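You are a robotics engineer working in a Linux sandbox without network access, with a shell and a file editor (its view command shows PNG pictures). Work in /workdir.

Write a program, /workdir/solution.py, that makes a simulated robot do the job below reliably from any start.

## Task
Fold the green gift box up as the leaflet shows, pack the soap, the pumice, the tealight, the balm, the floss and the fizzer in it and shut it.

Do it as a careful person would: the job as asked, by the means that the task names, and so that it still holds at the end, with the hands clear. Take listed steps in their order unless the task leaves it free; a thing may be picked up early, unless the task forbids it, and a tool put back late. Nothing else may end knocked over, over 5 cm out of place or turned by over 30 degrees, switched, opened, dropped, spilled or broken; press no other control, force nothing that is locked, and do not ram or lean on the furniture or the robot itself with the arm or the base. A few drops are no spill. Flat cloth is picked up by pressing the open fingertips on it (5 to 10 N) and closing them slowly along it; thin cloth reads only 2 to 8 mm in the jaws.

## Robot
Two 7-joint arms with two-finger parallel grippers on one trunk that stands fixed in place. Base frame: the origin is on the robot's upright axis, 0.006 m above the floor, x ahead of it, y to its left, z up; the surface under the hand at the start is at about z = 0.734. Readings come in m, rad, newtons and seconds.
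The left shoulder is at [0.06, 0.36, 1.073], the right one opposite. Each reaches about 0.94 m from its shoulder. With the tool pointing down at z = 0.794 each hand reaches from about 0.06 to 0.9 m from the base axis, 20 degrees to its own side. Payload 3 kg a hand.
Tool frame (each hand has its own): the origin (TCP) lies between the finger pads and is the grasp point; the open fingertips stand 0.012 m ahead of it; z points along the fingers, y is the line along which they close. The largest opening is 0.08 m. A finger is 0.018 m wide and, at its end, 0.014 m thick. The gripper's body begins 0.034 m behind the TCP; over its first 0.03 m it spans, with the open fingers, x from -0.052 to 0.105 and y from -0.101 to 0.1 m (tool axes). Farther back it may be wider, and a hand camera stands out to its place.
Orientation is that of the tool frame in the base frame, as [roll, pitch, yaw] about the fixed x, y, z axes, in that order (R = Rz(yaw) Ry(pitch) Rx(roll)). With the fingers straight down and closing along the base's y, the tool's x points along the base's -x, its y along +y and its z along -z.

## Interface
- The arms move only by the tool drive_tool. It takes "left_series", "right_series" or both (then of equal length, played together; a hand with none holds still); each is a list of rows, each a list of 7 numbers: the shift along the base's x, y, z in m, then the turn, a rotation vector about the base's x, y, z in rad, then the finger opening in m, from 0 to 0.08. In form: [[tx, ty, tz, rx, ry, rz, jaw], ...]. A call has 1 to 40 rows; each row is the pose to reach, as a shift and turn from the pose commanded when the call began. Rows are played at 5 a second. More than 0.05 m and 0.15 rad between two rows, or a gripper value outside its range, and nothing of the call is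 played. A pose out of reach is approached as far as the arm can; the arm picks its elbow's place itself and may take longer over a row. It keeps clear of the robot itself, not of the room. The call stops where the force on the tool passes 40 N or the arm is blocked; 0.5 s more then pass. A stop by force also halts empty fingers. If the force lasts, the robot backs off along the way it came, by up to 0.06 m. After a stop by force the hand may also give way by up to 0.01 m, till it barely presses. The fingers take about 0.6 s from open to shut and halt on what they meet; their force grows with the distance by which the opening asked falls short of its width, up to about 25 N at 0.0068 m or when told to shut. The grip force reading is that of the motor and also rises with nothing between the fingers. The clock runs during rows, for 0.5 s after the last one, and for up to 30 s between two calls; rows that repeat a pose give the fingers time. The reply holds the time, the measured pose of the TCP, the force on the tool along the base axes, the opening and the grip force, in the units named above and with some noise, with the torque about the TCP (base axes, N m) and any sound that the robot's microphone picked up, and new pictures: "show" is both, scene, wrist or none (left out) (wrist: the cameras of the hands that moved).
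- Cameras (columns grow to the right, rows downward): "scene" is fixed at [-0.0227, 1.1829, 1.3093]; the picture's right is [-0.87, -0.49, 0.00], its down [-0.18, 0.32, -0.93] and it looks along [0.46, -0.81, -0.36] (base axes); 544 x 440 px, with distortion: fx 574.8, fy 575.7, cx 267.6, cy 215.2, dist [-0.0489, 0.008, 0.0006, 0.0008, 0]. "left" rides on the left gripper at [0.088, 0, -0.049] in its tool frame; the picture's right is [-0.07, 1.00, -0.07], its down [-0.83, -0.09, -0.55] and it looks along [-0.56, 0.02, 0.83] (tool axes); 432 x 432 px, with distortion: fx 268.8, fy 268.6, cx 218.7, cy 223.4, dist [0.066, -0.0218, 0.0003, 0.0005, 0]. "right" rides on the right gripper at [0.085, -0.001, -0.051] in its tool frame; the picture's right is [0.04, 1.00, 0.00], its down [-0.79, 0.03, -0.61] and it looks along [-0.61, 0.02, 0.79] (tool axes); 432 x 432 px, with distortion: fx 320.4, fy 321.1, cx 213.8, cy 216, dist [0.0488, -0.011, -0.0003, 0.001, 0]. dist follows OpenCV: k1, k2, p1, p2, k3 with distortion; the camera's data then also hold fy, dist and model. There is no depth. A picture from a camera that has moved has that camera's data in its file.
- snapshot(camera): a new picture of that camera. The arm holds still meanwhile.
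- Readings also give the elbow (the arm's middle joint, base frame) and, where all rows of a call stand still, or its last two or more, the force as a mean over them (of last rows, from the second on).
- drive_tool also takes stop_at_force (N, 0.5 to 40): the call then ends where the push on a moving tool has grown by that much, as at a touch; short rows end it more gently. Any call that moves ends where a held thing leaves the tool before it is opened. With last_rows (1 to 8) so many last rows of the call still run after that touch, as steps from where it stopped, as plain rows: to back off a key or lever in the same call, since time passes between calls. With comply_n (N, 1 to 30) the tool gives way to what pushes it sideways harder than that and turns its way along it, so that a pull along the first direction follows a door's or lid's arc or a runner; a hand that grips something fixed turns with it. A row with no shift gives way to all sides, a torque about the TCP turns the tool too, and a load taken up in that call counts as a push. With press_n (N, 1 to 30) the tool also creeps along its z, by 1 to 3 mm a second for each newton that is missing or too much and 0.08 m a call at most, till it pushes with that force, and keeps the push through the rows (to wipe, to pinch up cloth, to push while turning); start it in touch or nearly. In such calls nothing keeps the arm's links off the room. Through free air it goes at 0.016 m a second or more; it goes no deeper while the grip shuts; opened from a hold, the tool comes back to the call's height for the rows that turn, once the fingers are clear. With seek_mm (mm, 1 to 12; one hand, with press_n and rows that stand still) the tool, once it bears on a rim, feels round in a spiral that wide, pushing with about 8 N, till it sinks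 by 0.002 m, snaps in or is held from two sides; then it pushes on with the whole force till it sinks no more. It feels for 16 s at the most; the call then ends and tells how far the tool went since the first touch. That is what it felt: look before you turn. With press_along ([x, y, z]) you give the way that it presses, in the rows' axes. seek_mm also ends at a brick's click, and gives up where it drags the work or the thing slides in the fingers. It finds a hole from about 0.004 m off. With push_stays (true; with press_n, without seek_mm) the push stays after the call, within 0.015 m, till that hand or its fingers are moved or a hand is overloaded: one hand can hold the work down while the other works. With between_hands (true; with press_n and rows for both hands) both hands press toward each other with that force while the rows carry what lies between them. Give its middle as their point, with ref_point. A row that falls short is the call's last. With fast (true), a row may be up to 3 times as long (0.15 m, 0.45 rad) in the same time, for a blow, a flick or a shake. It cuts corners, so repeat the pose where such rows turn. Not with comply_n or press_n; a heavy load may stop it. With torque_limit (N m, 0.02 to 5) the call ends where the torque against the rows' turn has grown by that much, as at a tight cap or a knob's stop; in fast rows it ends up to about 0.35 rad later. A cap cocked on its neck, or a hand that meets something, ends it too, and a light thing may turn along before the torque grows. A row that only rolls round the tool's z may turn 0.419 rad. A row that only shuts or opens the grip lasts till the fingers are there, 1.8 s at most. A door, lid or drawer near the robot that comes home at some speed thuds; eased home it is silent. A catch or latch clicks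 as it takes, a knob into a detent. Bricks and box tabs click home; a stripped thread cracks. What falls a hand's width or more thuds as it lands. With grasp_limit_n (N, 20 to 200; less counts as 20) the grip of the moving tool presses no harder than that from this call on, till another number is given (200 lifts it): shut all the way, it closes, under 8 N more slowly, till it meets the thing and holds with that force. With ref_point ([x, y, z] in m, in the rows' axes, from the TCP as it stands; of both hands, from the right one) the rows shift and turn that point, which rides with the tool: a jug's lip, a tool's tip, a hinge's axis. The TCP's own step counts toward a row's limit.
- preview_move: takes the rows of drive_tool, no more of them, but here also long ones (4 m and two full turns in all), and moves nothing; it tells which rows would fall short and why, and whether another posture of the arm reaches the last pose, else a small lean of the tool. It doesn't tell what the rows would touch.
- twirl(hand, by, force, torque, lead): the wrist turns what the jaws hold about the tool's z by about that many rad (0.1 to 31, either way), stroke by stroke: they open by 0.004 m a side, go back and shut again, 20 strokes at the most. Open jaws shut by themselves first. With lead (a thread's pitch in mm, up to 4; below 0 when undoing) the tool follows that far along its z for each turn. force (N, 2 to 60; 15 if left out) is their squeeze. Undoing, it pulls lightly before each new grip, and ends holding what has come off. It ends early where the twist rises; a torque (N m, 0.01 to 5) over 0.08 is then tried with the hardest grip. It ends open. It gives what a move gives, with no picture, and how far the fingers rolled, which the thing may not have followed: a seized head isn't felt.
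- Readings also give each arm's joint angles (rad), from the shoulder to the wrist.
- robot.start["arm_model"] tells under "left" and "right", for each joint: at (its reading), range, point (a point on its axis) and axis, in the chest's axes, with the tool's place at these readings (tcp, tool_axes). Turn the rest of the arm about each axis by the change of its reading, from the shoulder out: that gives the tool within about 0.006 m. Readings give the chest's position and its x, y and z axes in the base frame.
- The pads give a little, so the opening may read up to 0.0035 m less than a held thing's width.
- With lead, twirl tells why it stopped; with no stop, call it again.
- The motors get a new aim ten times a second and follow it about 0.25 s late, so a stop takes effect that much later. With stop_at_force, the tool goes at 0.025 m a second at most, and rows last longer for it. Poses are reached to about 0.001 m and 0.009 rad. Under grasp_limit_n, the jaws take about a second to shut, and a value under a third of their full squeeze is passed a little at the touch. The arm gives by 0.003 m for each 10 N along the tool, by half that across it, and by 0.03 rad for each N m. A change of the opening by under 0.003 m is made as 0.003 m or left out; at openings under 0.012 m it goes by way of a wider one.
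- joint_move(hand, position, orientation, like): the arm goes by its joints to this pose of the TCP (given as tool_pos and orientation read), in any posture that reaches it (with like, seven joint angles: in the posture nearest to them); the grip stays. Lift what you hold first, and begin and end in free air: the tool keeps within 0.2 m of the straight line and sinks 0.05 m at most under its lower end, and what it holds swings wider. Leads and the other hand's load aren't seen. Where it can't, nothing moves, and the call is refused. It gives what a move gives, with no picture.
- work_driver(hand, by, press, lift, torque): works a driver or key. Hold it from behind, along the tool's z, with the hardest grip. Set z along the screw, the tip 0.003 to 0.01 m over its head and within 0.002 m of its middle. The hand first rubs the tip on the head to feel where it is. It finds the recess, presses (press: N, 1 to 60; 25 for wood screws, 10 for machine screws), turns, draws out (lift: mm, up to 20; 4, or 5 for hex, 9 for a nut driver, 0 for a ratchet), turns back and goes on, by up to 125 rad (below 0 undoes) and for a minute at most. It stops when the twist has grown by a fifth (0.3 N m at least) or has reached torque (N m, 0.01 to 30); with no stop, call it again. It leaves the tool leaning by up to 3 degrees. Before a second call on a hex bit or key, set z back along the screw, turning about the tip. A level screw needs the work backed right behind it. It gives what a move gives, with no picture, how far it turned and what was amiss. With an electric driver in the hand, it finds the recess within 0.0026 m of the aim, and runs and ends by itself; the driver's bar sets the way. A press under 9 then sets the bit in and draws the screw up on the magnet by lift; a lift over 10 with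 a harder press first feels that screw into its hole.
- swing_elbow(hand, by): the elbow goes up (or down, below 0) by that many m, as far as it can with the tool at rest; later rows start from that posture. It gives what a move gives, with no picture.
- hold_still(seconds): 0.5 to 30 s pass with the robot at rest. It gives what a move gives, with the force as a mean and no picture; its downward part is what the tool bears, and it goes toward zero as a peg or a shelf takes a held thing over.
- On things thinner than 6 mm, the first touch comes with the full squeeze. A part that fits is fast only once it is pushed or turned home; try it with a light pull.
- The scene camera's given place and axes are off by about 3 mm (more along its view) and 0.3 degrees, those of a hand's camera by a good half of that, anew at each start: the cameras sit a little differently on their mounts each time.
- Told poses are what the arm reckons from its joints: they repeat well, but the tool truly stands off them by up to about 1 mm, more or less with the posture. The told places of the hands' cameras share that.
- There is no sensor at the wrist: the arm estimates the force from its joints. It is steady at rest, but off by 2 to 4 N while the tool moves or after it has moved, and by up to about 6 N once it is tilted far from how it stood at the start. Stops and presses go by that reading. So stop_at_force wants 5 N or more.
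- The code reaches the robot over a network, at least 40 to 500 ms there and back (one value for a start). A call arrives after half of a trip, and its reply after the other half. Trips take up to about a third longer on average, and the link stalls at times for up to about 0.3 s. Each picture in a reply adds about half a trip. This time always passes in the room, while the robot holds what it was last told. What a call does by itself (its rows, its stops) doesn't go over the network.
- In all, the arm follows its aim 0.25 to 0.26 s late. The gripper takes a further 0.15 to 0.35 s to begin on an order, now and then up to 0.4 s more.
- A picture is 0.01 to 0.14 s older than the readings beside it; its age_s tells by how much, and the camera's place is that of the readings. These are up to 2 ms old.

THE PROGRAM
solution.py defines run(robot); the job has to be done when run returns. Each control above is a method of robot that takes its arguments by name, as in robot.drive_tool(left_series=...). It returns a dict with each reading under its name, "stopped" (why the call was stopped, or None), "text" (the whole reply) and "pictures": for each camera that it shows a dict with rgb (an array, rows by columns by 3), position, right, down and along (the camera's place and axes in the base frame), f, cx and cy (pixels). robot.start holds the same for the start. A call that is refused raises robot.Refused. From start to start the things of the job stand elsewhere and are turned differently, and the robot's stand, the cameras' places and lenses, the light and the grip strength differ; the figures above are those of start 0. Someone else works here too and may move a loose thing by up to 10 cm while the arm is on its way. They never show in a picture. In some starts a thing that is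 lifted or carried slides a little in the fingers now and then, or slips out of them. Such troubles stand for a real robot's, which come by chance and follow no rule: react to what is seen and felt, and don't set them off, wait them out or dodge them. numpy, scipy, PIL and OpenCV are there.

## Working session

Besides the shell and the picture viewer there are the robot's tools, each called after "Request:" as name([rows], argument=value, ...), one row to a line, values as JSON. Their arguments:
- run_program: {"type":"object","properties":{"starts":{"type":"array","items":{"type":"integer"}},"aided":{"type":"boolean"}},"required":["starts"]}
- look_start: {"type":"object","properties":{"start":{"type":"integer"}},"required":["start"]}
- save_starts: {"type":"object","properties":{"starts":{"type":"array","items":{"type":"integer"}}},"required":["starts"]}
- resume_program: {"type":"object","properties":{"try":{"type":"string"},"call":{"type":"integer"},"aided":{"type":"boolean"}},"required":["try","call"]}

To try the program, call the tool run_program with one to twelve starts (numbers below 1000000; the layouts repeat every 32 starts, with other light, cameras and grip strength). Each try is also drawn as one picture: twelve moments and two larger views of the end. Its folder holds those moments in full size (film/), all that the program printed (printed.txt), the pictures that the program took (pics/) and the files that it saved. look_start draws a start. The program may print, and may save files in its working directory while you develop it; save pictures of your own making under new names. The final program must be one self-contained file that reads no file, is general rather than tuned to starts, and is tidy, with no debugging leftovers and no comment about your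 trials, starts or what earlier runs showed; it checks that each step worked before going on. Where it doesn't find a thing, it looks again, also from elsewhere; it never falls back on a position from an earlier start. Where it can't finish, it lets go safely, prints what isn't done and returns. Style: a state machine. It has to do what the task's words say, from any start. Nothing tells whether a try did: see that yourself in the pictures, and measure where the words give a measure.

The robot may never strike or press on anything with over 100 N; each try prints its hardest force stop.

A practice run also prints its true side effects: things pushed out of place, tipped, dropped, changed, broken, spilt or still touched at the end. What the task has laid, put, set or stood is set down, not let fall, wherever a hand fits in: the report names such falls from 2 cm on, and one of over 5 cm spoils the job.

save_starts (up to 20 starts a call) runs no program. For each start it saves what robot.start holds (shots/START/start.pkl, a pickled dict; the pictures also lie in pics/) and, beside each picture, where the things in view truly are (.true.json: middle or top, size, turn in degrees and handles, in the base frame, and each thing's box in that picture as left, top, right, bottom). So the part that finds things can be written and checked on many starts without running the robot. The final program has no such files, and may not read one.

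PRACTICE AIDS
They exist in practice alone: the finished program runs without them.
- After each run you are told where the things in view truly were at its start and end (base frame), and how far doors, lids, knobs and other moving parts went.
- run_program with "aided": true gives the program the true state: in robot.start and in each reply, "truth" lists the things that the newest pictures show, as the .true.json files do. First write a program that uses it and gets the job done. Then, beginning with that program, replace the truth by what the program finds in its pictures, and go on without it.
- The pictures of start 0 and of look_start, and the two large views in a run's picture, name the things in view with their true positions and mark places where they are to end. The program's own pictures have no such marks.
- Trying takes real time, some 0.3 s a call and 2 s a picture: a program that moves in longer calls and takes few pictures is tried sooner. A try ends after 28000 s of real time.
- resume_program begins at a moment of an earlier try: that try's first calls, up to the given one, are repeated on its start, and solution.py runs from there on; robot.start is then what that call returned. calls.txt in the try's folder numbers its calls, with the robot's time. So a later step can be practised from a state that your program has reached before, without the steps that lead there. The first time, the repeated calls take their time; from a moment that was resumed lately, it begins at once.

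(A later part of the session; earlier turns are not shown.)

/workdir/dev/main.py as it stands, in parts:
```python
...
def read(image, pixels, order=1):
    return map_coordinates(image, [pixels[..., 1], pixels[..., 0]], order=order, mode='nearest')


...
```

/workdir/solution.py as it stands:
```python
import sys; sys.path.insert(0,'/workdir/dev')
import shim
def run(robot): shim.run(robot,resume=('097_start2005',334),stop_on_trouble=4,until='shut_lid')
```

```bash
cd /workdir && cat runs/100_start2005/log.txt | cut -c1-220; dev/use "resume=('097_start2008',333),stop_on_trouble=4,until='shut_lid'"
```

```text
> pack 334 t730  box sup 0.81 err [ 0.1 -0.7] -0.2 at [ -0. 110.] 0 ba 33 li 0/-0
  in: pumi 4.29 e[0.3 0.1] -3 w-0 r7;
  saw teal 0.39 e[-0.9  0.7] 2 w-22 TILT87 ((0, 2, 1), 3)
> pack 374 t808  box sup 0.79 err [-0.1 -0.3] -0.1 at [ -0. 110.] 0 ba 34 li -1/-0
  in: pumi 4.29 e[ 0.1 -0.7] -3 w-0 r7;
  saw teal 0.95 e[-0.6  0. ] w-0 TILT180 ((0, 1, 2), 0)
  slot [-1. -3.] room 4.0
  set_down  F 1 7 
> pack 395 t857  box sup 0.80 err [-0.1 -0. ] -0.2 at [ -1. 110.] 0 ba 34 li -1/-0
  in: teal 3.99 e[-0.3 -0.7] w-0 TILT180 r6;
  saw balm 0.92 e[ 0.1 -0.6] w-0 
  slot [ 0. -1.] room 4.2
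  set_down  F 3 2 
> pack 415 t904  box sup 0.78 err [-0.2  0.2] -0.2 at [ -1. 110.] 0 ba 34 li -1/-0
  in: balm 0.86 e[-2.5 -0.2] w-0 r11;
  saw flos 0.93 e[-0.6 -0.2] -1 w0 
  slot [0. 0.] room 4.0
  set_down  F 3 2 
> pack 434 t951  box sup 0.81 err [0.  0.3] -0.1 at [ -1. 110.] 0 ba 34 li -1/-0
  in: flos 0.94 e[-0.2 -1.4] 0 w0 r7;
  saw fizz 0.91 e[ 0.3 -1.2] w0 
  slot [ 0. -1.] room 3.6
  set_down  F 3 2 
> pack 453 t997  box sup 0.81 err [0.4 0.2] -0.1 at [ -1. 110.] 0 ba 33 li -0/-0
  in: soap 0.93 e[ 0.5 -0. ] -0 w0 r4; pumi 4.29 e[ 0.5 -0.2] -2 w-0 r7; teal 3.99 e[-0.1 -1.2] w-0 TILT180 r6; balm 0.86 e[ 0.3 -5.3] w-0 r9; flos 0.94 e[ 0.  -1.6] 1 w0 r7; fizz 0.97 e[-0.6 -0.5] w0 r4;
end 459 1010 cpu 18
```

Request:
resume_program(try="097_start2008", call=333, aided=true)

```text
start 2008: the program ran to its end; ended at 797 s after 45 calls; force stops 0; side effects: none; picture: runs/101_start2008/film.png
truly, at the start (base frame, m): green gift box middle [0.602, 0.003, 0.747], turned -96.0 degrees; soap middle [0.562, 0.367, 0.754], turned -137.0 degrees; green gift box inside top [0.603, 0.003, 0.748], turned -96.0 degrees; pumice middle [0.491, -0.189, 0.756], turned 140.0 degrees; tealight middle [0.536, 0.239, 0.754], turned 140.0 degrees; balm middle [0.522, -0.31, 0.754], turned -125.0 degrees; floss middle [0.687, -0.172, 0.754], turned -48.0 degrees; fizzer middle [0.72, 0.34, 0.755], turned -84.0 degrees; green gift box right side middle [0.589, -0.107, 0.747], turned to 0.0 degrees (shut 90.0, open 0.0); green gift box left front ear middle [0.53, 0.122, 0.747], turned to 0.0 degrees (shut 90.0, open 0.0); green gift box right front ear middle [0.505, -0.097, 0.747], turned to 0.0 degrees (shut 90.0, open 0.0); green gift box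 right back ear middle [0.671, -0.116, 0.747], turned to 0.0 degrees (shut 90.0, open 0.0); green gift box left side middle [0.614, 0.113, 0.747], turned to 0.0 degrees (shut 90.0, open 0.0); green gift box right lid wing middle [0.753, -0.116, 0.747], turned to 0.0 degrees (shut 90.0, open 0.0); green gift box inner wall middle [0.475, 0.017, 0.747], turned to 0.0 degrees (shut 90.0, open 0.0); green gift box wall top middle [0.497, 0.015, 0.747], turned to -0.0 degrees (shut 90.0, open 0.0)
truly, at the end (base frame, m): green gift box middle [0.538, -0.001, 0.747], turned -91.0 degrees; soap middle [0.52, 0.006, 0.757], turned 178.0 degrees; green gift box inside top [0.54, -0.001, 0.748], turned -91.0 degrees; pumice middle [0.529, 0.055, 0.759], turned -119.0 degrees; tealight middle [0.571, -0.051, 0.757], turned 140.0 degrees; balm middle [0.571, 0.041, 0.757], turned 178.0 degrees; floss middle [0.521, -0.05, 0.757], turned -135.0 degrees; fizzer middle [0.572, -0.005, 0.758], turned -83.0 degrees; green gift box right lid wing middle [0.679, -0.098, 0.81], turned to 56.4 degrees (shut 90.0, open 0.0); green gift box left lid wing middle [0.682, 0.092, 0.81], turned to 56.7 degrees (shut 90.0, open 0.0); green gift box right back ear middle [0.599, -0.072, 0.766], turned to 86.6 degrees (shut 90.0, open 0.0); green gift box left back ear middle [0.601, 0.068, 0.766], turned to 87.0 degrees (shut 90.0, open 0.0); green gift box left side middle [0.54, 0.09, 0.766], turned to 90.6 degrees (shut 90.0, open 0.0); green gift box right side middle [0.537, -0.092, 0.766], turned to 90.6 degrees (shut 90.0, open 0.0); green gift box lid flap middle [0.734, -0.004, 0.845], turned to 57.5 degrees (shut 90.0, open 0.0); green gift box lid middle [0.684, -0.003, 0.799],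 turned to -0.5 degrees (shut 90.0, open 0.0)
truly, parts that move: green gift box right side turns from 90 (shut) to 0 (open) degrees: 0 at the start, 0 to 155.6 on the way, 90.6 at the end; green gift box left front ear turns from 90 (shut) to 0 (open) degrees: 0 at the start, -65.9 to 159.8 on the way, 89.5 at the end; green gift box right front ear turns from 90 (shut) to 0 (open) degrees: 0 at the start, -63.1 to 159 on the way, 89.5 at the end; green gift box right back ear turns from 90 (shut) to 0 (open) degrees: 0 at the start, -63 to 155.6 on the way, 86.6 at the end; green gift box left side turns from 90 (shut) to 0 (open) degrees: 0 at the start, 0 to 156.4 on the way, 90.6 at the end; green gift box right lid wing turns from 90 (shut) to 0 (open) degrees: 0 at the start, -0.2 to 103.3 on the way, 56.4 at the end; green gift box inner wall turns from 90 (shut) to 0 (open) degrees: 0 at the start, 0 to 110.3 on the way, 96.5 at the end; green gift box wall top turns from 90 (shut) to 0 (open) degrees: -0 at the start, -0 to 98.2 on the way, 82.3 at the end
```

```bash
cd /workdir && cat runs/101_start2008/log.txt | cut -c1-160; dev/mk; cp dev/main.py solution.py; cp solution.py dev/final102.py; md5sum solution.py; awk 'length>120{print FILENAME": "FNR}' solution.py; python - <<'E'
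import ast,re
s=open('/workdir/solution.py').read(); t=ast.parse(s)
names=[n.name for n in ast.walk(t) if isinstance(n,(ast.FunctionDef,ast.ClassDef))]
names+=[a.asname or a.name for n in ast.walk(t) if isinstance(n,(ast.Import,ast.ImportFrom)) for a in n.names]
names+=[x.id for n in t.body if isinstance(n,ast.Assign) for g in n.targets for x in ast.walk(g) if isinstance(x,ast.Name)]
print([n for n in set(names) if len(re.findall(r'\b'+n+r'\b',s))<2])
E
```

```text
> pack 333 t700  box sup 0.80 err [-0.4  1. ] 0.2 at [ -1. 107.] -0 ba 31 li 2/-0
  in: balm 0.95 e[ 0.1 -0.2] w-1 r8;
  saw flos 0.65 e[-0.5  0.8] -0 w-1 
  slot [ 0. -0.] room 5.0
  set_down  F 1 2 
> pack 352 t742  box sup 0.79 err [-0.2  1. ] 0.2 at [ -1. 107.] -0 ba 31 li 2/-0
  in: flos 0.81 e[1.  0.2] 0 w-1 r10;
  saw fizz 0.97 e[ 0.6 -0.6] w-0 
  slot [-1. -0.] room 2.6
  set_down  F 3 1 
> pack 371 t785  box sup 0.79 err [-0.1  1.1] 0.2 at [ -1. 107.] -0 ba 31 li 3/-0
  in: soap 0.97 e[1.1 0.6] 0 w-0 r5; pumi 0.98 e[0.2 0.6] -1 w-1 r4; teal 1.00 e[-0.1  1.5] w-0 r8; balm 0.95 e[ 0.9 -0.5] w-1 r8; flos 0.80 e[1.  0.4] 1 w-1 r1
end 378 797 cpu 6
54b695321f97feaabdd22051de46850d  solution.py
[]
```

Request:
run_program(starts=[2000,2003,2006,2009,2012,2015,2018,2021,2024,2027,2030,2033])

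```text
start 2000: the program ran to its end; ended at 780 s after 387 calls; force stops 0; side effects: none; picture: runs/102_start2000/film.png
truly, at the start (base frame, m): green gift box middle [0.604, -0.101, 0.733], turned -95.0 degrees; soap middle [0.529, 0.118, 0.741], turned -40.0 degrees; green gift box inside top [0.606, -0.101, 0.735], turned -95.0 degrees; pumice middle [0.63, 0.129, 0.741], turned 143.0 degrees; tealight middle [0.516, 0.259, 0.739], turned -149.0 degrees; balm middle [0.512, -0.301, 0.741], turned 144.0 degrees; floss middle [0.535, -0.394, 0.74], turned -70.0 degrees; fizzer middle [0.713, -0.392, 0.741], turned -1.0 degrees; green gift box left side middle [0.615, 0.009, 0.733], turned to 0.0 degrees (shut 90.0, open 0.0); green gift box left front ear middle [0.531, 0.017, 0.733], turned to 0.0 degrees (shut 90.0, open 0.0); green gift box left back ear middle [0.697, 0.001, 0.733], turned to 0.0 degrees (shut 90.0, open 0.0); green gift box left lid wing middle [0.777, -0.016, 0.733], turned to 0.0 degrees (shut 90.0, open 0.0); green gift box front wall middle [0.521, -0.093, 0.733], turned to -0.0 degrees (shut 90.0, open 0.0); green gift box wall top middle [0.499, -0.091, 0.733], turned to -0.0 degrees (shut 90.0, open 0.0); green gift box right front ear middle [0.51, -0.203, 0.733], turned to 0.0 degrees (shut 90.0, open 0.0); green gift box right side middle [0.594, -0.211, 0.733], turned to 0.0 degrees (shut 90.0, open 0.0)
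truly, at the end (base frame, m): green gift box middle [0.542, -0.001, 0.733], turned -88.0 degrees; green gift box inside top [0.543, -0.001, 0.735], turned -88.0 degrees; green gift box right lid wing middle [0.549, -0.088, 0.758], turned to 87.3 degrees (shut 90.0, open 0.0); green gift box left lid wing middle [0.543, 0.087, 0.758], turned to 87.3 degrees (shut 90.0, open 0.0); green gift box right side middle [0.545, -0.092, 0.752], turned to 90.6 degrees (shut 90.0, open 0.0); green gift box left side middle [0.539, 0.09, 0.752], turned to 90.7 degrees (shut 90.0, open 0.0); green gift box lid middle [0.549, -0.001, 0.772], turned to 92.6 degrees (shut 90.0, open 0.0); green gift box back wall middle [0.607, 0.001, 0.752], turned to 86.5 degrees (shut 90.0, open 0.0); green gift box wall top middle [0.481, -0.003, 0.771], turned to 92.2 degrees (shut 90.0, open 0.0); green gift box lid flap middle [0.489, -0.003, 0.758], turned to 86.3 degrees (shut 90.0, open 0.0); green gift box inner wall middle [0.485, -0.003, 0.752], turned to 86.8 degrees (shut 90.0, open 0.0); green gift box front wall middle [0.477, -0.003, 0.752], turned to 89.2 degrees (shut 90.0, open 0.0)
truly, parts that move: green gift box left side turns from 90 (shut) to 0 (open) degrees: 0 at the start, 0 to 155.3 on the way, 90.7 at the end; green gift box left front ear turns from 90 (shut) to 0 (open) degrees: 0 at the start, -62.3 to 161.9 on the way, 89.5 at the end; green gift box left back ear turns from 90 (shut) to 0 (open) degrees: 0 at the start, -62.2 to 155.1 on the way, 89.3 at the end; green gift box left lid wing turns from 90 (shut) to 0 (open) degrees: 0 at the start, 0 to 103.8 on the way, 87.3 at the end; green gift box front wall turns from 90 (shut) to 0 (open) degrees: -0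 at the start, -0.1 to 91.4 on the way, 89.2 at the end; green gift box wall top turns from 90 (shut) to 0 (open) degrees: -0 at the start, -0 to 98.2 on the way, 92.2 at the end; green gift box right front ear turns from 90 (shut) to 0 (open) degrees: 0 at the start, -62.1 to 156.6 on the way, 89.5 at the end; green gift box right side turns from 90 (shut) to 0 (open) degrees: 0 at the start, 0 to 155.3 on the way, 90.6 at the end
raise_sides: the soap is no longer under the hand
The box is folded, packed and shut.

start 2003: the program ran to its end; ended at 995 s after 413 calls; force stops 0; side effects: none; picture: runs/102_start2003/film.png
truly, at the start (base frame, m): green gift box middle [0.565, -0.031, 0.734], turned -100.0 degrees; soap middle [0.672, -0.333, 0.742], turned 102.0 degrees; green gift box inside top [0.567, -0.032, 0.736], turned -100.0 degrees; pumice middle [0.579, -0.227, 0.742], turned 72.0 degrees; tealight middle [0.66, 0.302, 0.741], turned -25.0 degrees; balm middle [0.728, 0.171, 0.741], turned -53.0 degrees; floss middle [0.481, -0.212, 0.741], turned 156.0 degrees; fizzer middle [0.659, 0.139, 0.743], turned 39.0 degrees; green gift box left front ear middle [0.503, 0.093, 0.734], turned to 0.0 degrees (shut 90.0, open 0.0); green gift box left side middle [0.586, 0.078, 0.734], turned to 0.0 degrees (shut 90.0, open 0.0); green gift box left back ear middle [0.667, 0.062, 0.734], turned to 0.0 degrees (shut 90.0, open 0.0); green gift box wall top middle [0.462, -0.012, 0.734], turned to -0.0 degrees (shut 90.0, open 0.0); green gift box inner wall middle [0.44, -0.008, 0.734], turned to -0.0 degrees (shut 90.0, open 0.0); green gift box front wall middle [0.484, -0.016, 0.734], turned to -0.0 degrees (shut 90.0,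 open 0.0); green gift box right back ear middle [0.627, -0.155, 0.734], turned to 0.0 degrees (shut 90.0, open 0.0); green gift box right side middle [0.545, -0.14, 0.734], turned to 0.0 degrees (shut 90.0, open 0.0)
truly, at the end (base frame, m): green gift box inside top [0.544, -0.003, 0.736], turned -93.0 degrees; green gift box left lid wing middle [0.551, 0.085, 0.76], turned to 87.4 degrees (shut 90.0, open 0.0); green gift box right lid wing middle [0.543, -0.091, 0.76], turned to 87.3 degrees (shut 90.0, open 0.0); green gift box left side middle [0.547, 0.088, 0.754], turned to 90.9 degrees (shut 90.0, open 0.0); green gift box right side middle [0.538, -0.094, 0.754], turned to 90.8 degrees (shut 90.0, open 0.0); green gift box lid middle [0.55, -0.003, 0.773], turned to 92.5 degrees (shut 90.0, open 0.0); green gift box back wall middle [0.608, -0.006, 0.754], turned to 86.5 degrees (shut 90.0, open 0.0); green gift box wall top middle [0.482, 0.0, 0.772], turned to 93.4 degrees (shut 90.0, open 0.0); green gift box lid flap middle [0.49, 0.0, 0.76], turned to 86.3 degrees (shut 90.0, open 0.0); green gift box inner wall middle [0.486, 0.0, 0.753], turned to 85.5 degrees (shut 90.0, open 0.0); green gift box front wall middle [0.478, 0.0, 0.754], turned to 89.2 degrees (shut 90.0, open 0.0); leaflet middle [1.018, -0.06, 0.866], turned -102.0 degrees
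truly, parts that move: green gift box left front ear turns from 90 (shut) to 0 (open) degrees: 0 at the start, -62.4 to 159.2 on the way, 89.5 at the end; green gift box left side turns from 90 (shut) to 0 (open) degrees: 0 at the start, -0.1 to 155.3 on the way, 90.9 at the end; green gift box left back ear turns from 90 (shut) to 0 (open) degrees: 0 at the start, -62.3 to 155.8 on the way, 89.3 at the end; green gift box wall top turns from 90 (shut) to 0 (open) degrees: -0 at the start, -0 to 98.2 on the way, 93.4 at the end; green gift box inner wall turns from 90 (shut) to 0 (open) degrees: -0 at the start, -0 to 105.6 on the way, 85.5 at the end; green gift box front wall turns from 90 (shut) to 0 (open) degrees: -0 at the start, -0.1 to 91.5 on the way, 89.2 at the end; green gift box right back ear turns from 90 (shut) to 0 (open) degrees: 0 at the start, -61.5 to 156.1 on the way, 89.3 at the end; green gift box right side turns from 90 (shut) to 0 (open) degrees: 0 at the start, -0.1 to 155.1 on the way, 90.8 at the end
The box is folded, packed and shut.

start 2006: the program ran to its end; ended at 912 s after 396 calls; force stops 0; side effects: none; picture: runs/102_start2006/film.png
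truly, at the start (base frame, m): green gift box middle [0.549, -0.158, 0.742], turned -105.0 degrees; soap middle [0.65, 0.037, 0.749], turned -81.0 degrees; green gift box inside top [0.551, -0.158, 0.744], turned -105.0 degrees; pumice middle [0.606, -0.469, 0.75], turned 55.0 degrees; tealight middle [0.703, 0.168, 0.749], turned -113.0 degrees; balm middle [0.551, -0.361, 0.749], turned -94.0 degrees; floss middle [0.468, -0.4, 0.75], turned -158.0 degrees; fizzer middle [0.58, 0.138, 0.751], turned 163.0 degrees; green gift box right back ear middle [0.599, -0.286, 0.742], turned to 0.0 degrees (shut 90.0, open 0.0); green gift box right lid wing middle [0.68, -0.299, 0.742], turned to 0.0 degrees (shut 90.0, open 0.0); green gift box right side middle [0.52, -0.265, 0.742], turned to 0.0 degrees (shut 90.0, open 0.0); green gift box left side middle [0.578, -0.051, 0.742], turned to 0.0 degrees (shut 90.0, open 0.0); green gift box left back ear middle [0.658, -0.073, 0.742], turned to 0.0 degrees (shut 90.0, open 0.0); green gift box back wall middle [0.629, -0.18, 0.742], turned to -0.0 degrees (shut 90.0, open 0.0); green gift box right front ear middle [0.439, -0.242, 0.742], turned to 0.0 degrees (shut 90.0, open 0.0); green gift box lid middle [0.705, -0.201, 0.742], turned to -0.0 degrees (shut 90.0, open 0.0)
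truly, at the end (base frame, m): green gift box middle [0.541, -0.001, 0.742], turned -94.0 degrees; green gift box inside top [0.543, -0.001, 0.744], turned -94.0 degrees; green gift box left lid wing middle [0.551, 0.086, 0.767], turned to 87.4 degrees (shut 90.0, open 0.0); green gift box right lid wing middle [0.54, -0.089, 0.767], turned to 87.3 degrees (shut 90.0, open 0.0); green gift box left side middle [0.547, 0.09, 0.761], turned to 91.1 degrees (shut 90.0, open 0.0); green gift box right side middle [0.535, -0.092, 0.761], turned to 90.8 degrees (shut 90.0, open 0.0); green gift box lid middle [0.548, -0.002, 0.781], turned to 92.7 degrees (shut 90.0, open 0.0); green gift box back wall middle [0.606, -0.005, 0.761], turned to 86.5 degrees (shut 90.0, open 0.0); green gift box wall top middle [0.48, 0.003, 0.78], turned to 94.9 degrees (shut 90.0, open 0.0); green gift box lid flap middle [0.488, 0.002, 0.767], turned to 86.2 degrees (shut 90.0, open 0.0); green gift box inner wall middle [0.484, 0.002, 0.761], turned to 84.0 degrees (shut 90.0, open 0.0); green gift box front wall middle [0.477, 0.003, 0.761], turned to 89.2 degrees (shut 90.0, open 0.0); leaflet middle [0.992, -0.009, 0.873], turned -74.0 degrees
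truly, parts that move: green gift box right back ear turns from 90 (shut) to 0 (open) degrees: 0 at the start, -64.6 to 154.1 on the way, 89.3 at the end; green gift box right lid wing turns from 90 (shut) to 0 (open) degrees: 0 at the start, 0 to 103.6 on the way, 87.3 at the end; green gift box right side turns from 90 (shut) to 0 (open) degrees: 0 at the start, 0 to 156 on the way, 90.8 at the end; green gift box left side turns from 90 (shut) to 0 (open) degrees: 0 at the start, 0 to 156 on the way, 91.1 at the end; green gift box left back ear turns from 90 (shut) to 0 (open) degrees: 0 at the start, -64.5 to 155.1 on the way, 89.3 at the end; green gift box back wall turns from 90 (shut) to 0 (open) degrees: -0 at the start, -0.1 to 90.7 on the way, 86.5 at the end; green gift box right front ear turns from 90 (shut) to 0 (open) degrees: 0 at the start, -64.6 to 159 on the way, 89.5 at the end; green gift box lid turns from 90 (shut) to 0 (open) degrees: -0 at the start, -0.3 to 92.7 on the way, 92.7 at the end
The box is folded, packed and shut.

start 2009: the program ran to its end; ended at 1010 s after 454 calls; force stops 0; side effects: none; picture: runs/102_start2009/film.png
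truly, at the start (base frame, m): green gift box middle [0.617, -0.076, 0.737], turned -122.0 degrees; soap middle [0.578, 0.121, 0.745], turned -113.0 degrees; green gift box inside top [0.619, -0.077, 0.739], turned -122.0 degrees; pumice middle [0.521, -0.27, 0.745], turned 126.0 degrees; tealight middle [0.77, 0.047, 0.743], turned 141.0 degrees; balm middle [0.466, -0.203, 0.746], turned 137.0 degrees; floss middle [0.488, 0.242, 0.745], turned 104.0 degrees; fizzer middle [0.544, -0.453, 0.745], turned 106.0 degrees; green gift box right back ear middle [0.628, -0.213, 0.737], turned to 0.0 degrees (shut 90.0, open 0.0); green gift box right side middle [0.558, -0.17, 0.737], turned to 0.0 degrees (shut 90.0, open 0.0); green gift box right lid wing middle [0.702, -0.248, 0.737], turned to 0.0 degrees (shut 90.0, open 0.0); green gift box right front ear middle [0.487, -0.125, 0.737], turned to 0.0 degrees (shut 90.0, open 0.0); green gift box back wall middle [0.688, -0.12, 0.737], turned to -0.0 degrees (shut 90.0, open 0.0); green gift box lid middle [0.754, -0.161, 0.737], turned to -0.0 degrees (shut 90.0, open 0.0); green gift box left front ear middle [0.604, 0.062, 0.737], turned to 0.0 degrees (shut 90.0, open 0.0); green gift box lid flap middle [0.816, -0.2, 0.737], turned to 0.0 degrees (shut 90.0, open 0.0)
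truly, at the end (base frame, m): green gift box middle [0.529, 0.0, 0.737], turned -88.0 degrees; green gift box inside top [0.53, 0.0, 0.739], turned -88.0 degrees; green gift box right lid wing middle [0.537, -0.087, 0.762], turned to 87.3 degrees (shut 90.0, open 0.0); green gift box left lid wing middle [0.529, 0.088, 0.762], turned to 87.3 degrees (shut 90.0, open 0.0); green gift box right side middle [0.532, -0.091, 0.757], turned to 90.8 degrees (shut 90.0, open 0.0); green gift box left side middle [0.525, 0.091, 0.757], turned to 90.9 degrees (shut 90.0, open 0.0); green gift box lid middle [0.536, 0.0, 0.776], turned to 92.6 degrees (shut 90.0, open 0.0); green gift box back wall middle [0.594, 0.003, 0.757], turned to 86.5 degrees (shut 90.0, open 0.0); green gift box wall top middle [0.468, -0.003, 0.775], turned to 92.2 degrees (shut 90.0, open 0.0); green gift box lid flap middle [0.476, -0.002, 0.762], turned to 86.3 degrees (shut 90.0, open 0.0); green gift box inner wall middle [0.471, -0.002, 0.757], turned to 86.7 degrees (shut 90.0, open 0.0); green gift box front wall middle [0.464, -0.003, 0.757], turned to 89.2 degrees (shut 90.0, open 0.0)
truly, parts that move: green gift box right back ear turns from 90 (shut) to 0 (open) degrees: 0 at the start, -60.4 to 155.1 on the way, 89.3 at the end; green gift box right side turns from 90 (shut) to 0 (open) degrees: 0 at the start, -0.1 to 154.8 on the way, 90.8 at the end; green gift box right lid wing turns from 90 (shut) to 0 (open) degrees: 0 at the start, -0.3 to 107.5 on the way, 87.3 at the end; green gift box right front ear turns from 90 (shut) to 0 (open) degrees: 0 at the start, -60.5 to 160 on the way, 89.5 at the end; green gift box back wall turns from 90 (shut) to 0 (open) degrees: -0 at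 the start, -0.2 to 90.7 on the way, 86.5 at the end; green gift box lid turns from 90 (shut) to 0 (open) degrees: -0 at the start, -0.4 to 92.6 on the way, 92.6 at the end; green gift box left front ear turns from 90 (shut) to 0 (open) degrees: 0 at the start, -62.7 to 159.7 on the way, 89.5 at the end; green gift box lid flap turns from 90 (shut) to 0 (open) degrees: 0 at the start, -8.9 to 105.1 on the way, 86.3 at the end
raise_sides: stopped in row 6 (right hand): the held thing left the tool; the commanded pose is now the measured one
pack: stopped in row 6 (left hand): the held thing left the tool; the commanded pose is now the measured one
pack: stopped in row 18 (left hand): the held thing left the tool; the commanded pose is now the measured one
The box is folded, packed and shut.

start 2012: the program ran to its end; ended at 774 s after 383 calls; force stops 0; side effects: none; picture: runs/102_start2012/film.png
truly, at the start (base frame, m): green gift box middle [0.592, -0.009, 0.747], turned -72.0 degrees; soap middle [0.621, -0.42, 0.754], turned 58.0 degrees; green gift box inside top [0.594, -0.008, 0.748], turned -72.0 degrees; pumice middle [0.582, -0.287, 0.756], turned -103.0 degrees; tealight middle [0.556, 0.182, 0.753], turned -78.0 degrees; balm middle [0.597, 0.236, 0.755], turned -128.0 degrees; floss middle [0.603, -0.219, 0.753], turned 15.0 degrees; fizzer middle [0.702, 0.328, 0.754], turned -84.0 degrees; green gift box left side middle [0.558, 0.096, 0.747], turned to 0.0 degrees (shut 90.0, open 0.0); green gift box left front ear middle [0.478, 0.07, 0.747], turned to -0.0 degrees (shut 90.0, open 0.0); green gift box left back ear middle [0.636, 0.122, 0.747], turned to 0.0 degrees (shut 90.0, open 0.0); green gift box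 left lid wing middle [0.716, 0.138, 0.747], turned to 0.0 degrees (shut 90.0, open 0.0); green gift box front wall middle [0.513, -0.035, 0.747], turned to -0.0 degrees (shut 90.0, open 0.0); green gift box right front ear middle [0.546, -0.14, 0.747], turned to 0.0 degrees (shut 90.0, open 0.0); green gift box back wall middle [0.671, 0.017, 0.747], turned to -0.0 degrees (shut 90.0, open 0.0); green gift box wall top middle [0.492, -0.042, 0.747], turned to -0.0 degrees (shut 90.0, open 0.0)
truly, at the end (base frame, m): green gift box middle [0.58, -0.001, 0.747], turned -94.0 degrees; green gift box inside top [0.582, -0.001, 0.748], turned -94.0 degrees; green gift box left lid wing middle [0.591, 0.086, 0.77], turned to 87.2 degrees (shut 90.0, open 0.0); green gift box right lid wing middle [0.578, -0.089, 0.77], turned to 87.2 degrees (shut 90.0, open 0.0); green gift box left side middle [0.586, 0.09, 0.766], turned to 90.6 degrees (shut 90.0, open 0.0); green gift box right side middle [0.573, -0.092, 0.766], turned to 90.5 degrees (shut 90.0, open 0.0); green gift box lid middle [0.587, -0.002, 0.784], turned to 93.9 degrees (shut 90.0, open 0.0); green gift box back wall middle [0.645, -0.006, 0.766], turned to 86.6 degrees (shut 90.0, open 0.0); green gift box wall top middle [0.519, 0.003, 0.785], turned to 91.1 degrees (shut 90.0, open 0.0); green gift box lid flap middle [0.527, 0.003, 0.769], turned to 85.2 degrees (shut 90.0, open 0.0); green gift box inner wall middle [0.523, 0.003, 0.766], turned to 87.9 degrees (shut 90.0, open 0.0); green gift box front wall middle [0.516, 0.004, 0.766], turned to 89.2 degrees (shut 90.0, open 0.0)
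truly, parts that move: green gift box left side turns from 90 (shut) to 0 (open) degrees: 0 at the start, 0 to 156 on the way, 90.6 at the end; green gift box left front ear turns from 90 (shut) to 0 (open) degrees: -0 at the start, -64.6 to 159.8 on the way, 89.5 at the end; green gift box left back ear turns from 90 (shut) to 0 (open) degrees: 0 at the start, -64.6 to 154.8 on the way, 89.3 at the end; green gift box left lid wing turns from 90 (shut) to 0 (open) degrees: 0 at the start, 0 to 110.8 on the way, 87.2 at the end; green gift box front wall turns from 90 (shut) to 0 (open) degrees: -0 at the start, -0 to 91.4 on the way, 89.2 at the end; green gift box right front ear turns from 90 (shut) to 0 (open) degrees: 0 at the start, -62.5 to 158.1 on the way, 89.5 at the end; green gift box back wall turns from 90 (shut) to 0 (open) degrees: -0 at the start, -0.1 to 90.7 on the way, 86.6 at the end; green gift box wall top turns from 90 (shut) to 0 (open) degrees: -0 at the start, -0 to 98.1 on the way, 91.1 at the end
The box is folded, packed and shut.

start 2015: the program ran to its end; ended at 1082 s after 436 calls; force stops 0; side effects: none; picture: runs/102_start2015/film.png
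truly, at the start (base frame, m): green gift box middle [0.546, -0.111, 0.742], turned -74.0 degrees; soap middle [0.666, -0.352, 0.749], turned -5.0 degrees; green gift box inside top [0.548, -0.11, 0.743], turned -74.0 degrees; pumice middle [0.515, 0.138, 0.75], turned 49.0 degrees; tealight middle [0.645, -0.298, 0.748], turned -118.0 degrees; balm middle [0.436, -0.318, 0.75], turned -38.0 degrees; floss middle [0.469, 0.27, 0.748], turned 88.0 degrees; fizzer middle [0.386, 0.123, 0.75], turned 46.0 degrees; green gift box left lid wing middle [0.676, 0.032, 0.742], turned to 0.0 degrees (shut 90.0, open 0.0); green gift box left back ear middle [0.595, 0.018, 0.742], turned to 0.0 degrees (shut 90.0, open 0.0); leaflet middle [0.885, 0.075, 0.873], turned -72.0 degrees; green gift box right front ear middle [0.496, -0.24, 0.742], turned to 0.0 degrees (shut 90.0, open 0.0); green gift box left side middle [0.516, -0.005, 0.742], turned to 0.0 degrees (shut 90.0, open 0.0); green gift box lid middle [0.701, -0.066, 0.742], turned to -0.0 degrees (shut 90.0, open 0.0); green gift box lid flap middle [0.772, -0.046, 0.742], turned to 0.0 degrees (shut 90.0, open 0.0); green gift box back wall middle [0.626, -0.088, 0.742], turned to -0.0 degrees (shut 90.0, open 0.0)
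truly, at the end (base frame, m): green gift box inside top [0.462, 0.012, 0.743], turned -87.0 degrees; green gift box left lid wing middle [0.461, 0.1, 0.767], turned to 87.4 degrees (shut 90.0, open 0.0); green gift box right lid wing middle [0.468, -0.075, 0.767], turned to 87.3 degrees (shut 90.0, open 0.0); green gift box left side middle [0.456, 0.103, 0.761], turned to 90.9 degrees (shut 90.0, open 0.0); green gift box right side middle [0.464, -0.079, 0.761], turned to 90.9 degrees (shut 90.0, open 0.0); green gift box lid middle [0.467, 0.013, 0.781], turned to 92.6 degrees (shut 90.0, open 0.0); green gift box back wall middle [0.525, 0.015, 0.761], turned to 86.5 degrees (shut 90.0, open 0.0); green gift box wall top middle [0.399, 0.01, 0.779], turned to 94.0 degrees (shut 90.0, open 0.0); green gift box lid flap middle [0.407, 0.01, 0.767], turned to 86.3 degrees (shut 90.0, open 0.0); green gift box inner wall middle [0.403, 0.01, 0.761], turned to 84.9 degrees (shut 90.0, open 0.0); green gift box front wall middle [0.396, 0.009, 0.761], turned to 89.2 degrees (shut 90.0, open 0.0); leaflet middle [0.885, 0.075, 0.873], turned -72.0 degrees
truly, parts that move: green gift box left lid wing turns from 90 (shut) to 0 (open) degrees: 0 at the start, -0.2 to 106.9 on the way, 87.4 at the end; green gift box left back ear turns from 90 (shut) to 0 (open) degrees: 0 at the start, -61 to 153.8 on the way, 89.3 at the end; green gift box right front ear turns from 90 (shut) to 0 (open) degrees: 0 at the start, -61.8 to 159.9 on the way, 89.5 at the end; green gift box left side turns from 90 (shut) to 0 (open) degrees: 0 at the start, 0 to 154.9 on the way, 90.9 at the end; green gift box lid turns from 90 (shut) to 0 (open) degrees: -0 at the start, -0.3 to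 92.6 on the way, 92.6 at the end; green gift box lid flap turns from 90 (shut) to 0 (open) degrees: 0 at the start, -14.7 to 104.1 on the way, 86.3 at the end; green gift box back wall turns from 90 (shut) to 0 (open) degrees: -0 at the start, -0.1 to 90.7 on the way, 86.5 at the end; green gift box right side turns from 90 (shut) to 0 (open) degrees: 0 at the start, 0 to 155.2 on the way, 90.9 at the end
The box is folded, packed and shut.

start 2018: the program ran to its end; ended at 929 s after 427 calls; force stops 0; side effects: none; picture: runs/102_start2018/film.png
truly, at the start (base frame, m): green gift box middle [0.565, -0.05, 0.744], turned -91.0 degrees; soap middle [0.594, -0.245, 0.751], turned -68.0 degrees; green gift box inside top [0.567, -0.05, 0.745], turned -91.0 degrees; pumice middle [0.498, -0.223, 0.752], turned -56.0 degrees; tealight middle [0.531, -0.448, 0.751], turned 33.0 degrees; balm middle [0.578, 0.2, 0.752], turned -120.0 degrees; floss middle [0.712, 0.224, 0.751], turned -158.0 degrees; fizzer middle [0.531, 0.302, 0.752], turned -125.0 degrees; green gift box right back ear middle [0.646, -0.161, 0.744], turned to 0.0 degrees (shut 90.0, open 0.0); green gift box right side middle [0.563, -0.161, 0.744], turned to 0.0 degrees (shut 90.0, open 0.0); green gift box right lid wing middle [0.727, -0.153, 0.744], turned to 0.0 degrees (shut 90.0, open 0.0); green gift box left front ear middle [0.482, 0.062, 0.744], turned to 0.0 degrees (shut 90.0, open 0.0); green gift box left side middle [0.567, 0.061, 0.744], turned to 0.0 degrees (shut 90.0, open 0.0); green gift box right front ear middle [0.479, -0.159, 0.744], turned to 0.0 degrees (shut 90.0, open 0.0); green gift box back wall middle [0.648, -0.051, 0.744],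 turned to -0.0 degrees (shut 90.0, open 0.0); green gift box lid middle [0.726, -0.052, 0.744], turned to -0.0 degrees (shut 90.0, open 0.0)
truly, at the end (base frame, m): green gift box middle [0.511, 0.0, 0.744], turned -91.0 degrees; green gift box inside top [0.512, 0.0, 0.745], turned -91.0 degrees; green gift box right lid wing middle [0.514, -0.087, 0.769], turned to 87.5 degrees (shut 90.0, open 0.0); green gift box left lid wing middle [0.516, 0.088, 0.769], turned to 87.6 degrees (shut 90.0, open 0.0); green gift box right side middle [0.509, -0.091, 0.763], turned to 91.5 degrees (shut 90.0, open 0.0); green gift box left side middle [0.512, 0.091, 0.763], turned to 91.6 degrees (shut 90.0, open 0.0); green gift box lid middle [0.518, 0.0, 0.783], turned to 92.6 degrees (shut 90.0, open 0.0); green gift box back wall middle [0.576, 0.0, 0.763], turned to 86.5 degrees (shut 90.0, open 0.0); green gift box wall top middle [0.45, 0.001, 0.781], turned to 94.1 degrees (shut 90.0, open 0.0); green gift box lid flap middle [0.458, 0.001, 0.769], turned to 86.3 degrees (shut 90.0, open 0.0); green gift box inner wall middle [0.453, 0.001, 0.763], turned to 84.9 degrees (shut 90.0, open 0.0); green gift box front wall middle [0.446, 0.001, 0.763], turned to 89.2 degrees (shut 90.0, open 0.0); leaflet middle [0.973, -0.068, 0.875], turned -93.0 degrees
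truly, parts that move: green gift box right back ear turns from 90 (shut) to 0 (open) degrees: 0 at the start, -63.8 to 155.9 on the way, 89.3 at the end; green gift box right side turns from 90 (shut) to 0 (open) degrees: 0 at the start, 0 to 155.8 on the way, 91.5 at the end; green gift box right lid wing turns from 90 (shut) to 0 (open) degrees: 0 at the start, -0.3 to 103.9 on the way, 87.5 at the end; green gift box left front ear turns from 90 (shut) to 0 (open) degrees: 0 at the start, -69 to 161.9 on the way, 89.5 at the end; green gift box left side turns from 90 (shut) to 0 (open) degrees: 0 at the start, 0 to 157.4 on the way, 91.6 at the end; green gift box right front ear turns from 90 (shut) to 0 (open) degrees: 0 at the start, -63.9 to 159.4 on the way, 89.5 at the end; green gift box back wall turns from 90 (shut) to 0 (open) degrees: -0 at the start, -0.1 to 90.7 on the way, 86.5 at the end; green gift box lid turns from 90 (shut) to 0 (open) degrees: -0 at the start, -0.3 to 92.6 on the way, 92.6 at the end
raise_sides: stopped in row 4 (right hand): the held thing left the tool; the commanded pose is now the measured one
raise_sides: the floss is no longer under the hand
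The box is folded, packed and shut.

start 2021: the program ran to its end; ended at 936 s after 402 calls; force stops 0; side effects: none; picture: runs/102_start2021/film.png
truly, at the start (base frame, m): green gift box middle [0.622, -0.068, 0.739], turned -78.0 degrees; soap middle [0.692, -0.247, 0.746], turned 173.0 degrees; green gift box inside top [0.624, -0.068, 0.741], turned -78.0 degrees; pumice middle [0.862, -0.164, 0.747], turned 115.0 degrees; tealight middle [0.762, 0.386, 0.746], turned 106.0 degrees; balm middle [0.839, -0.248, 0.747], turned 28.0 degrees; floss middle [0.671, 0.264, 0.747], turned 128.0 degrees; fizzer middle [0.791, 0.193, 0.748], turned -176.0 degrees; green gift box right front ear middle [0.563, -0.194, 0.739], turned to 0.0 degrees (shut 90.0, open 0.0); green gift box left side middle [0.598, 0.04, 0.739], turned to 0.0 degrees (shut 90.0, open 0.0); green gift box right side middle [0.646, -0.176, 0.739], turned to 0.0 degrees (shut 90.0, open 0.0); green gift box left front ear middle [0.516, 0.022, 0.739], turned to 0.0 degrees (shut 90.0, open 0.0); green gift box left back ear middle [0.679, 0.057, 0.739], turned to 0.0 degrees (shut 90.0, open 0.0); green gift box wall top middle [0.519, -0.091, 0.739], turned to -0.0 degrees (shut 90.0, open 0.0); green gift box front wall middle [0.541, -0.086, 0.739], turned to -0.0 degrees (shut 90.0, open 0.0); green gift box inner wall middle [0.497, -0.096, 0.739], turned to -0.0 degrees (shut 90.0, open 0.0)
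truly, at the end (base frame, m): green gift box middle [0.589, -0.003, 0.739], turned -89.0 degrees; green gift box inside top [0.59, -0.003, 0.741], turned -89.0 degrees; green gift box left lid wing middle [0.591, 0.085, 0.765], turned to 87.5 degrees (shut 90.0, open 0.0); green gift box right lid wing middle [0.595, -0.09, 0.765], turned to 87.5 degrees (shut 90.0, open 0.0); green gift box left side middle [0.586, 0.088, 0.759], turned to 91.5 degrees (shut 90.0, open 0.0); green gift box right side middle [0.591, -0.094, 0.759], turned to 91.2 degrees (shut 90.0, open 0.0); green gift box lid middle [0.596, -0.003, 0.778], turned to 92.5 degrees (shut 90.0, open 0.0); green gift box back wall middle [0.654, -0.001, 0.759], turned to 86.5 degrees (shut 90.0, open 0.0); green gift box wall top middle [0.528, -0.004, 0.777], turned to 92.0 degrees (shut 90.0, open 0.0); green gift box lid flap middle [0.536, -0.004, 0.765], turned to 86.4 degrees (shut 90.0, open 0.0); green gift box inner wall middle [0.531, -0.004, 0.759], turned to 86.9 degrees (shut 90.0, open 0.0); green gift box front wall middle [0.524, -0.004, 0.759], turned to 89.2 degrees (shut 90.0, open 0.0)
truly, parts that move: green gift box right front ear turns from 90 (shut) to 0 (open) degrees: 0 at the start, -61 to 161.6 on the way, 89.5 at the end; green gift box left side turns from 90 (shut) to 0 (open) degrees: 0 at the start, 0 to 155.8 on the way, 91.5 at the end; green gift box right side turns from 90 (shut) to 0 (open) degrees: 0 at the start, 0 to 154.9 on the way, 91.2 at the end; green gift box left front ear turns from 90 (shut) to 0 (open) degrees: 0 at the start, -63.9 to 159.1 on the way, 89.5 at the end; green gift box left back ear turns from 90 (shut) to 0 (open) degrees: 0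 at the start, -63.8 to 154.1 on the way, 89.3 at the end; green gift box wall top turns from 90 (shut) to 0 (open) degrees: -0 at the start, -0 to 98.6 on the way, 92 at the end; green gift box front wall turns from 90 (shut) to 0 (open) degrees: -0 at the start, -0 to 91.6 on the way, 89.2 at the end; green gift box inner wall turns from 90 (shut) to 0 (open) degrees: -0 at the start, -0 to 108.9 on the way, 86.9 at the end
The box is folded, packed and shut.

start 2024: the program ran to its end; ended at 826 s after 391 calls; force stops 0; side effects: none; picture: runs/102_start2024/film.png
truly, at the start (base frame, m): green gift box middle [0.599, -0.145, 0.742], turned -67.0 degrees; soap middle [0.765, -0.337, 0.751], turned 108.0 degrees; green gift box inside top [0.601, -0.145, 0.744], turned -67.0 degrees; pumice middle [0.682, -0.324, 0.75], turned 88.0 degrees; tealight middle [0.842, 0.001, 0.749], turned -4.0 degrees; balm middle [0.623, 0.154, 0.75], turned 162.0 degrees; floss middle [0.533, -0.41, 0.749], turned -66.0 degrees; fizzer middle [0.544, 0.057, 0.751], turned 165.0 degrees; green gift box left back ear middle [0.632, -0.011, 0.742], turned to 0.0 degrees (shut 90.0, open 0.0); green gift box left lid wing middle [0.711, 0.012, 0.742], turned to 0.0 degrees (shut 90.0, open 0.0); green gift box right front ear middle [0.565, -0.28, 0.742], turned to 0.0 degrees (shut 90.0, open 0.0); green gift box inner wall middle [0.482, -0.195, 0.742], turned to 0.0 degrees (shut 90.0, open 0.0); green gift box left side middle [0.556, -0.043, 0.742], turned to 0.0 degrees (shut 90.0, open 0.0); green gift box wall top middle [0.502, -0.186, 0.742], turned to -0.0 degrees (shut 90.0, open 0.0); green gift box front wall middle [0.523, -0.178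, 0.742], turned to -0.0 degrees (shut 90.0, open 0.0); green gift box right side middle [0.643, -0.247, 0.742], turned to 0.0 degrees (shut 90.0, open 0.0)
truly, at the end (base frame, m): green gift box inside top [0.575, -0.005, 0.744], turned -95.0 degrees; green gift box left lid wing middle [0.585, 0.083, 0.767], turned to 87.2 degrees (shut 90.0, open 0.0); green gift box right lid wing middle [0.571, -0.092, 0.767], turned to 87.2 degrees (shut 90.0, open 0.0); green gift box left side middle [0.581, 0.087, 0.761], turned to 90.4 degrees (shut 90.0, open 0.0); green gift box right side middle [0.567, -0.096, 0.761], turned to 90.5 degrees (shut 90.0, open 0.0); green gift box lid middle [0.581, -0.005, 0.781], turned to 92.5 degrees (shut 90.0, open 0.0); green gift box back wall middle [0.639, -0.01, 0.761], turned to 86.5 degrees (shut 90.0, open 0.0); green gift box wall top middle [0.513, 0.0, 0.78], turned to 95.0 degrees (shut 90.0, open 0.0); green gift box lid flap middle [0.521, 0.0, 0.767], turned to 86.3 degrees (shut 90.0, open 0.0); green gift box inner wall middle [0.517, 0.0, 0.761], turned to 83.9 degrees (shut 90.0, open 0.0); green gift box front wall middle [0.51, 0.001, 0.761], turned to 89.2 degrees (shut 90.0, open 0.0)
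truly, parts that move: green gift box left back ear turns from 90 (shut) to 0 (open) degrees: 0 at the start, -63.1 to 154 on the way, 89.2 at the end; green gift box left lid wing turns from 90 (shut) to 0 (open) degrees: 0 at the start, 0 to 106 on the way, 87.2 at the end; green gift box right front ear turns from 90 (shut) to 0 (open) degrees: 0 at the start, -58.4 to 161 on the way, 89.5 at the end; green gift box inner wall turns from 90 (shut) to 0 (open) degrees: 0 at the start, 0 to 101.8 on the way, 83.9 at the end; green gift box left side turns from 90 (shut) to 0 (open) degrees: 0 at the start, 0 to 155.6 on the way, 90.4 at the end; green gift box wall top turns from 90 (shut) to 0 (open) degrees: -0 at the start, -0 to 98 on the way, 95 at the end; green gift box front wall turns from 90 (shut) to 0 (open) degrees: -0 at the start, -0 to 91.6 on the way, 89.2 at the end; green gift box right side turns from 90 (shut) to 0 (open) degrees: 0 at the start, 0 to 154.1 on the way, 90.5 at the end
The box is folded, packed and shut.

start 2027: the program ran to its end; ended at 878 s after 399 calls; force stops 0; side effects: none; picture: runs/102_start2027/film.png
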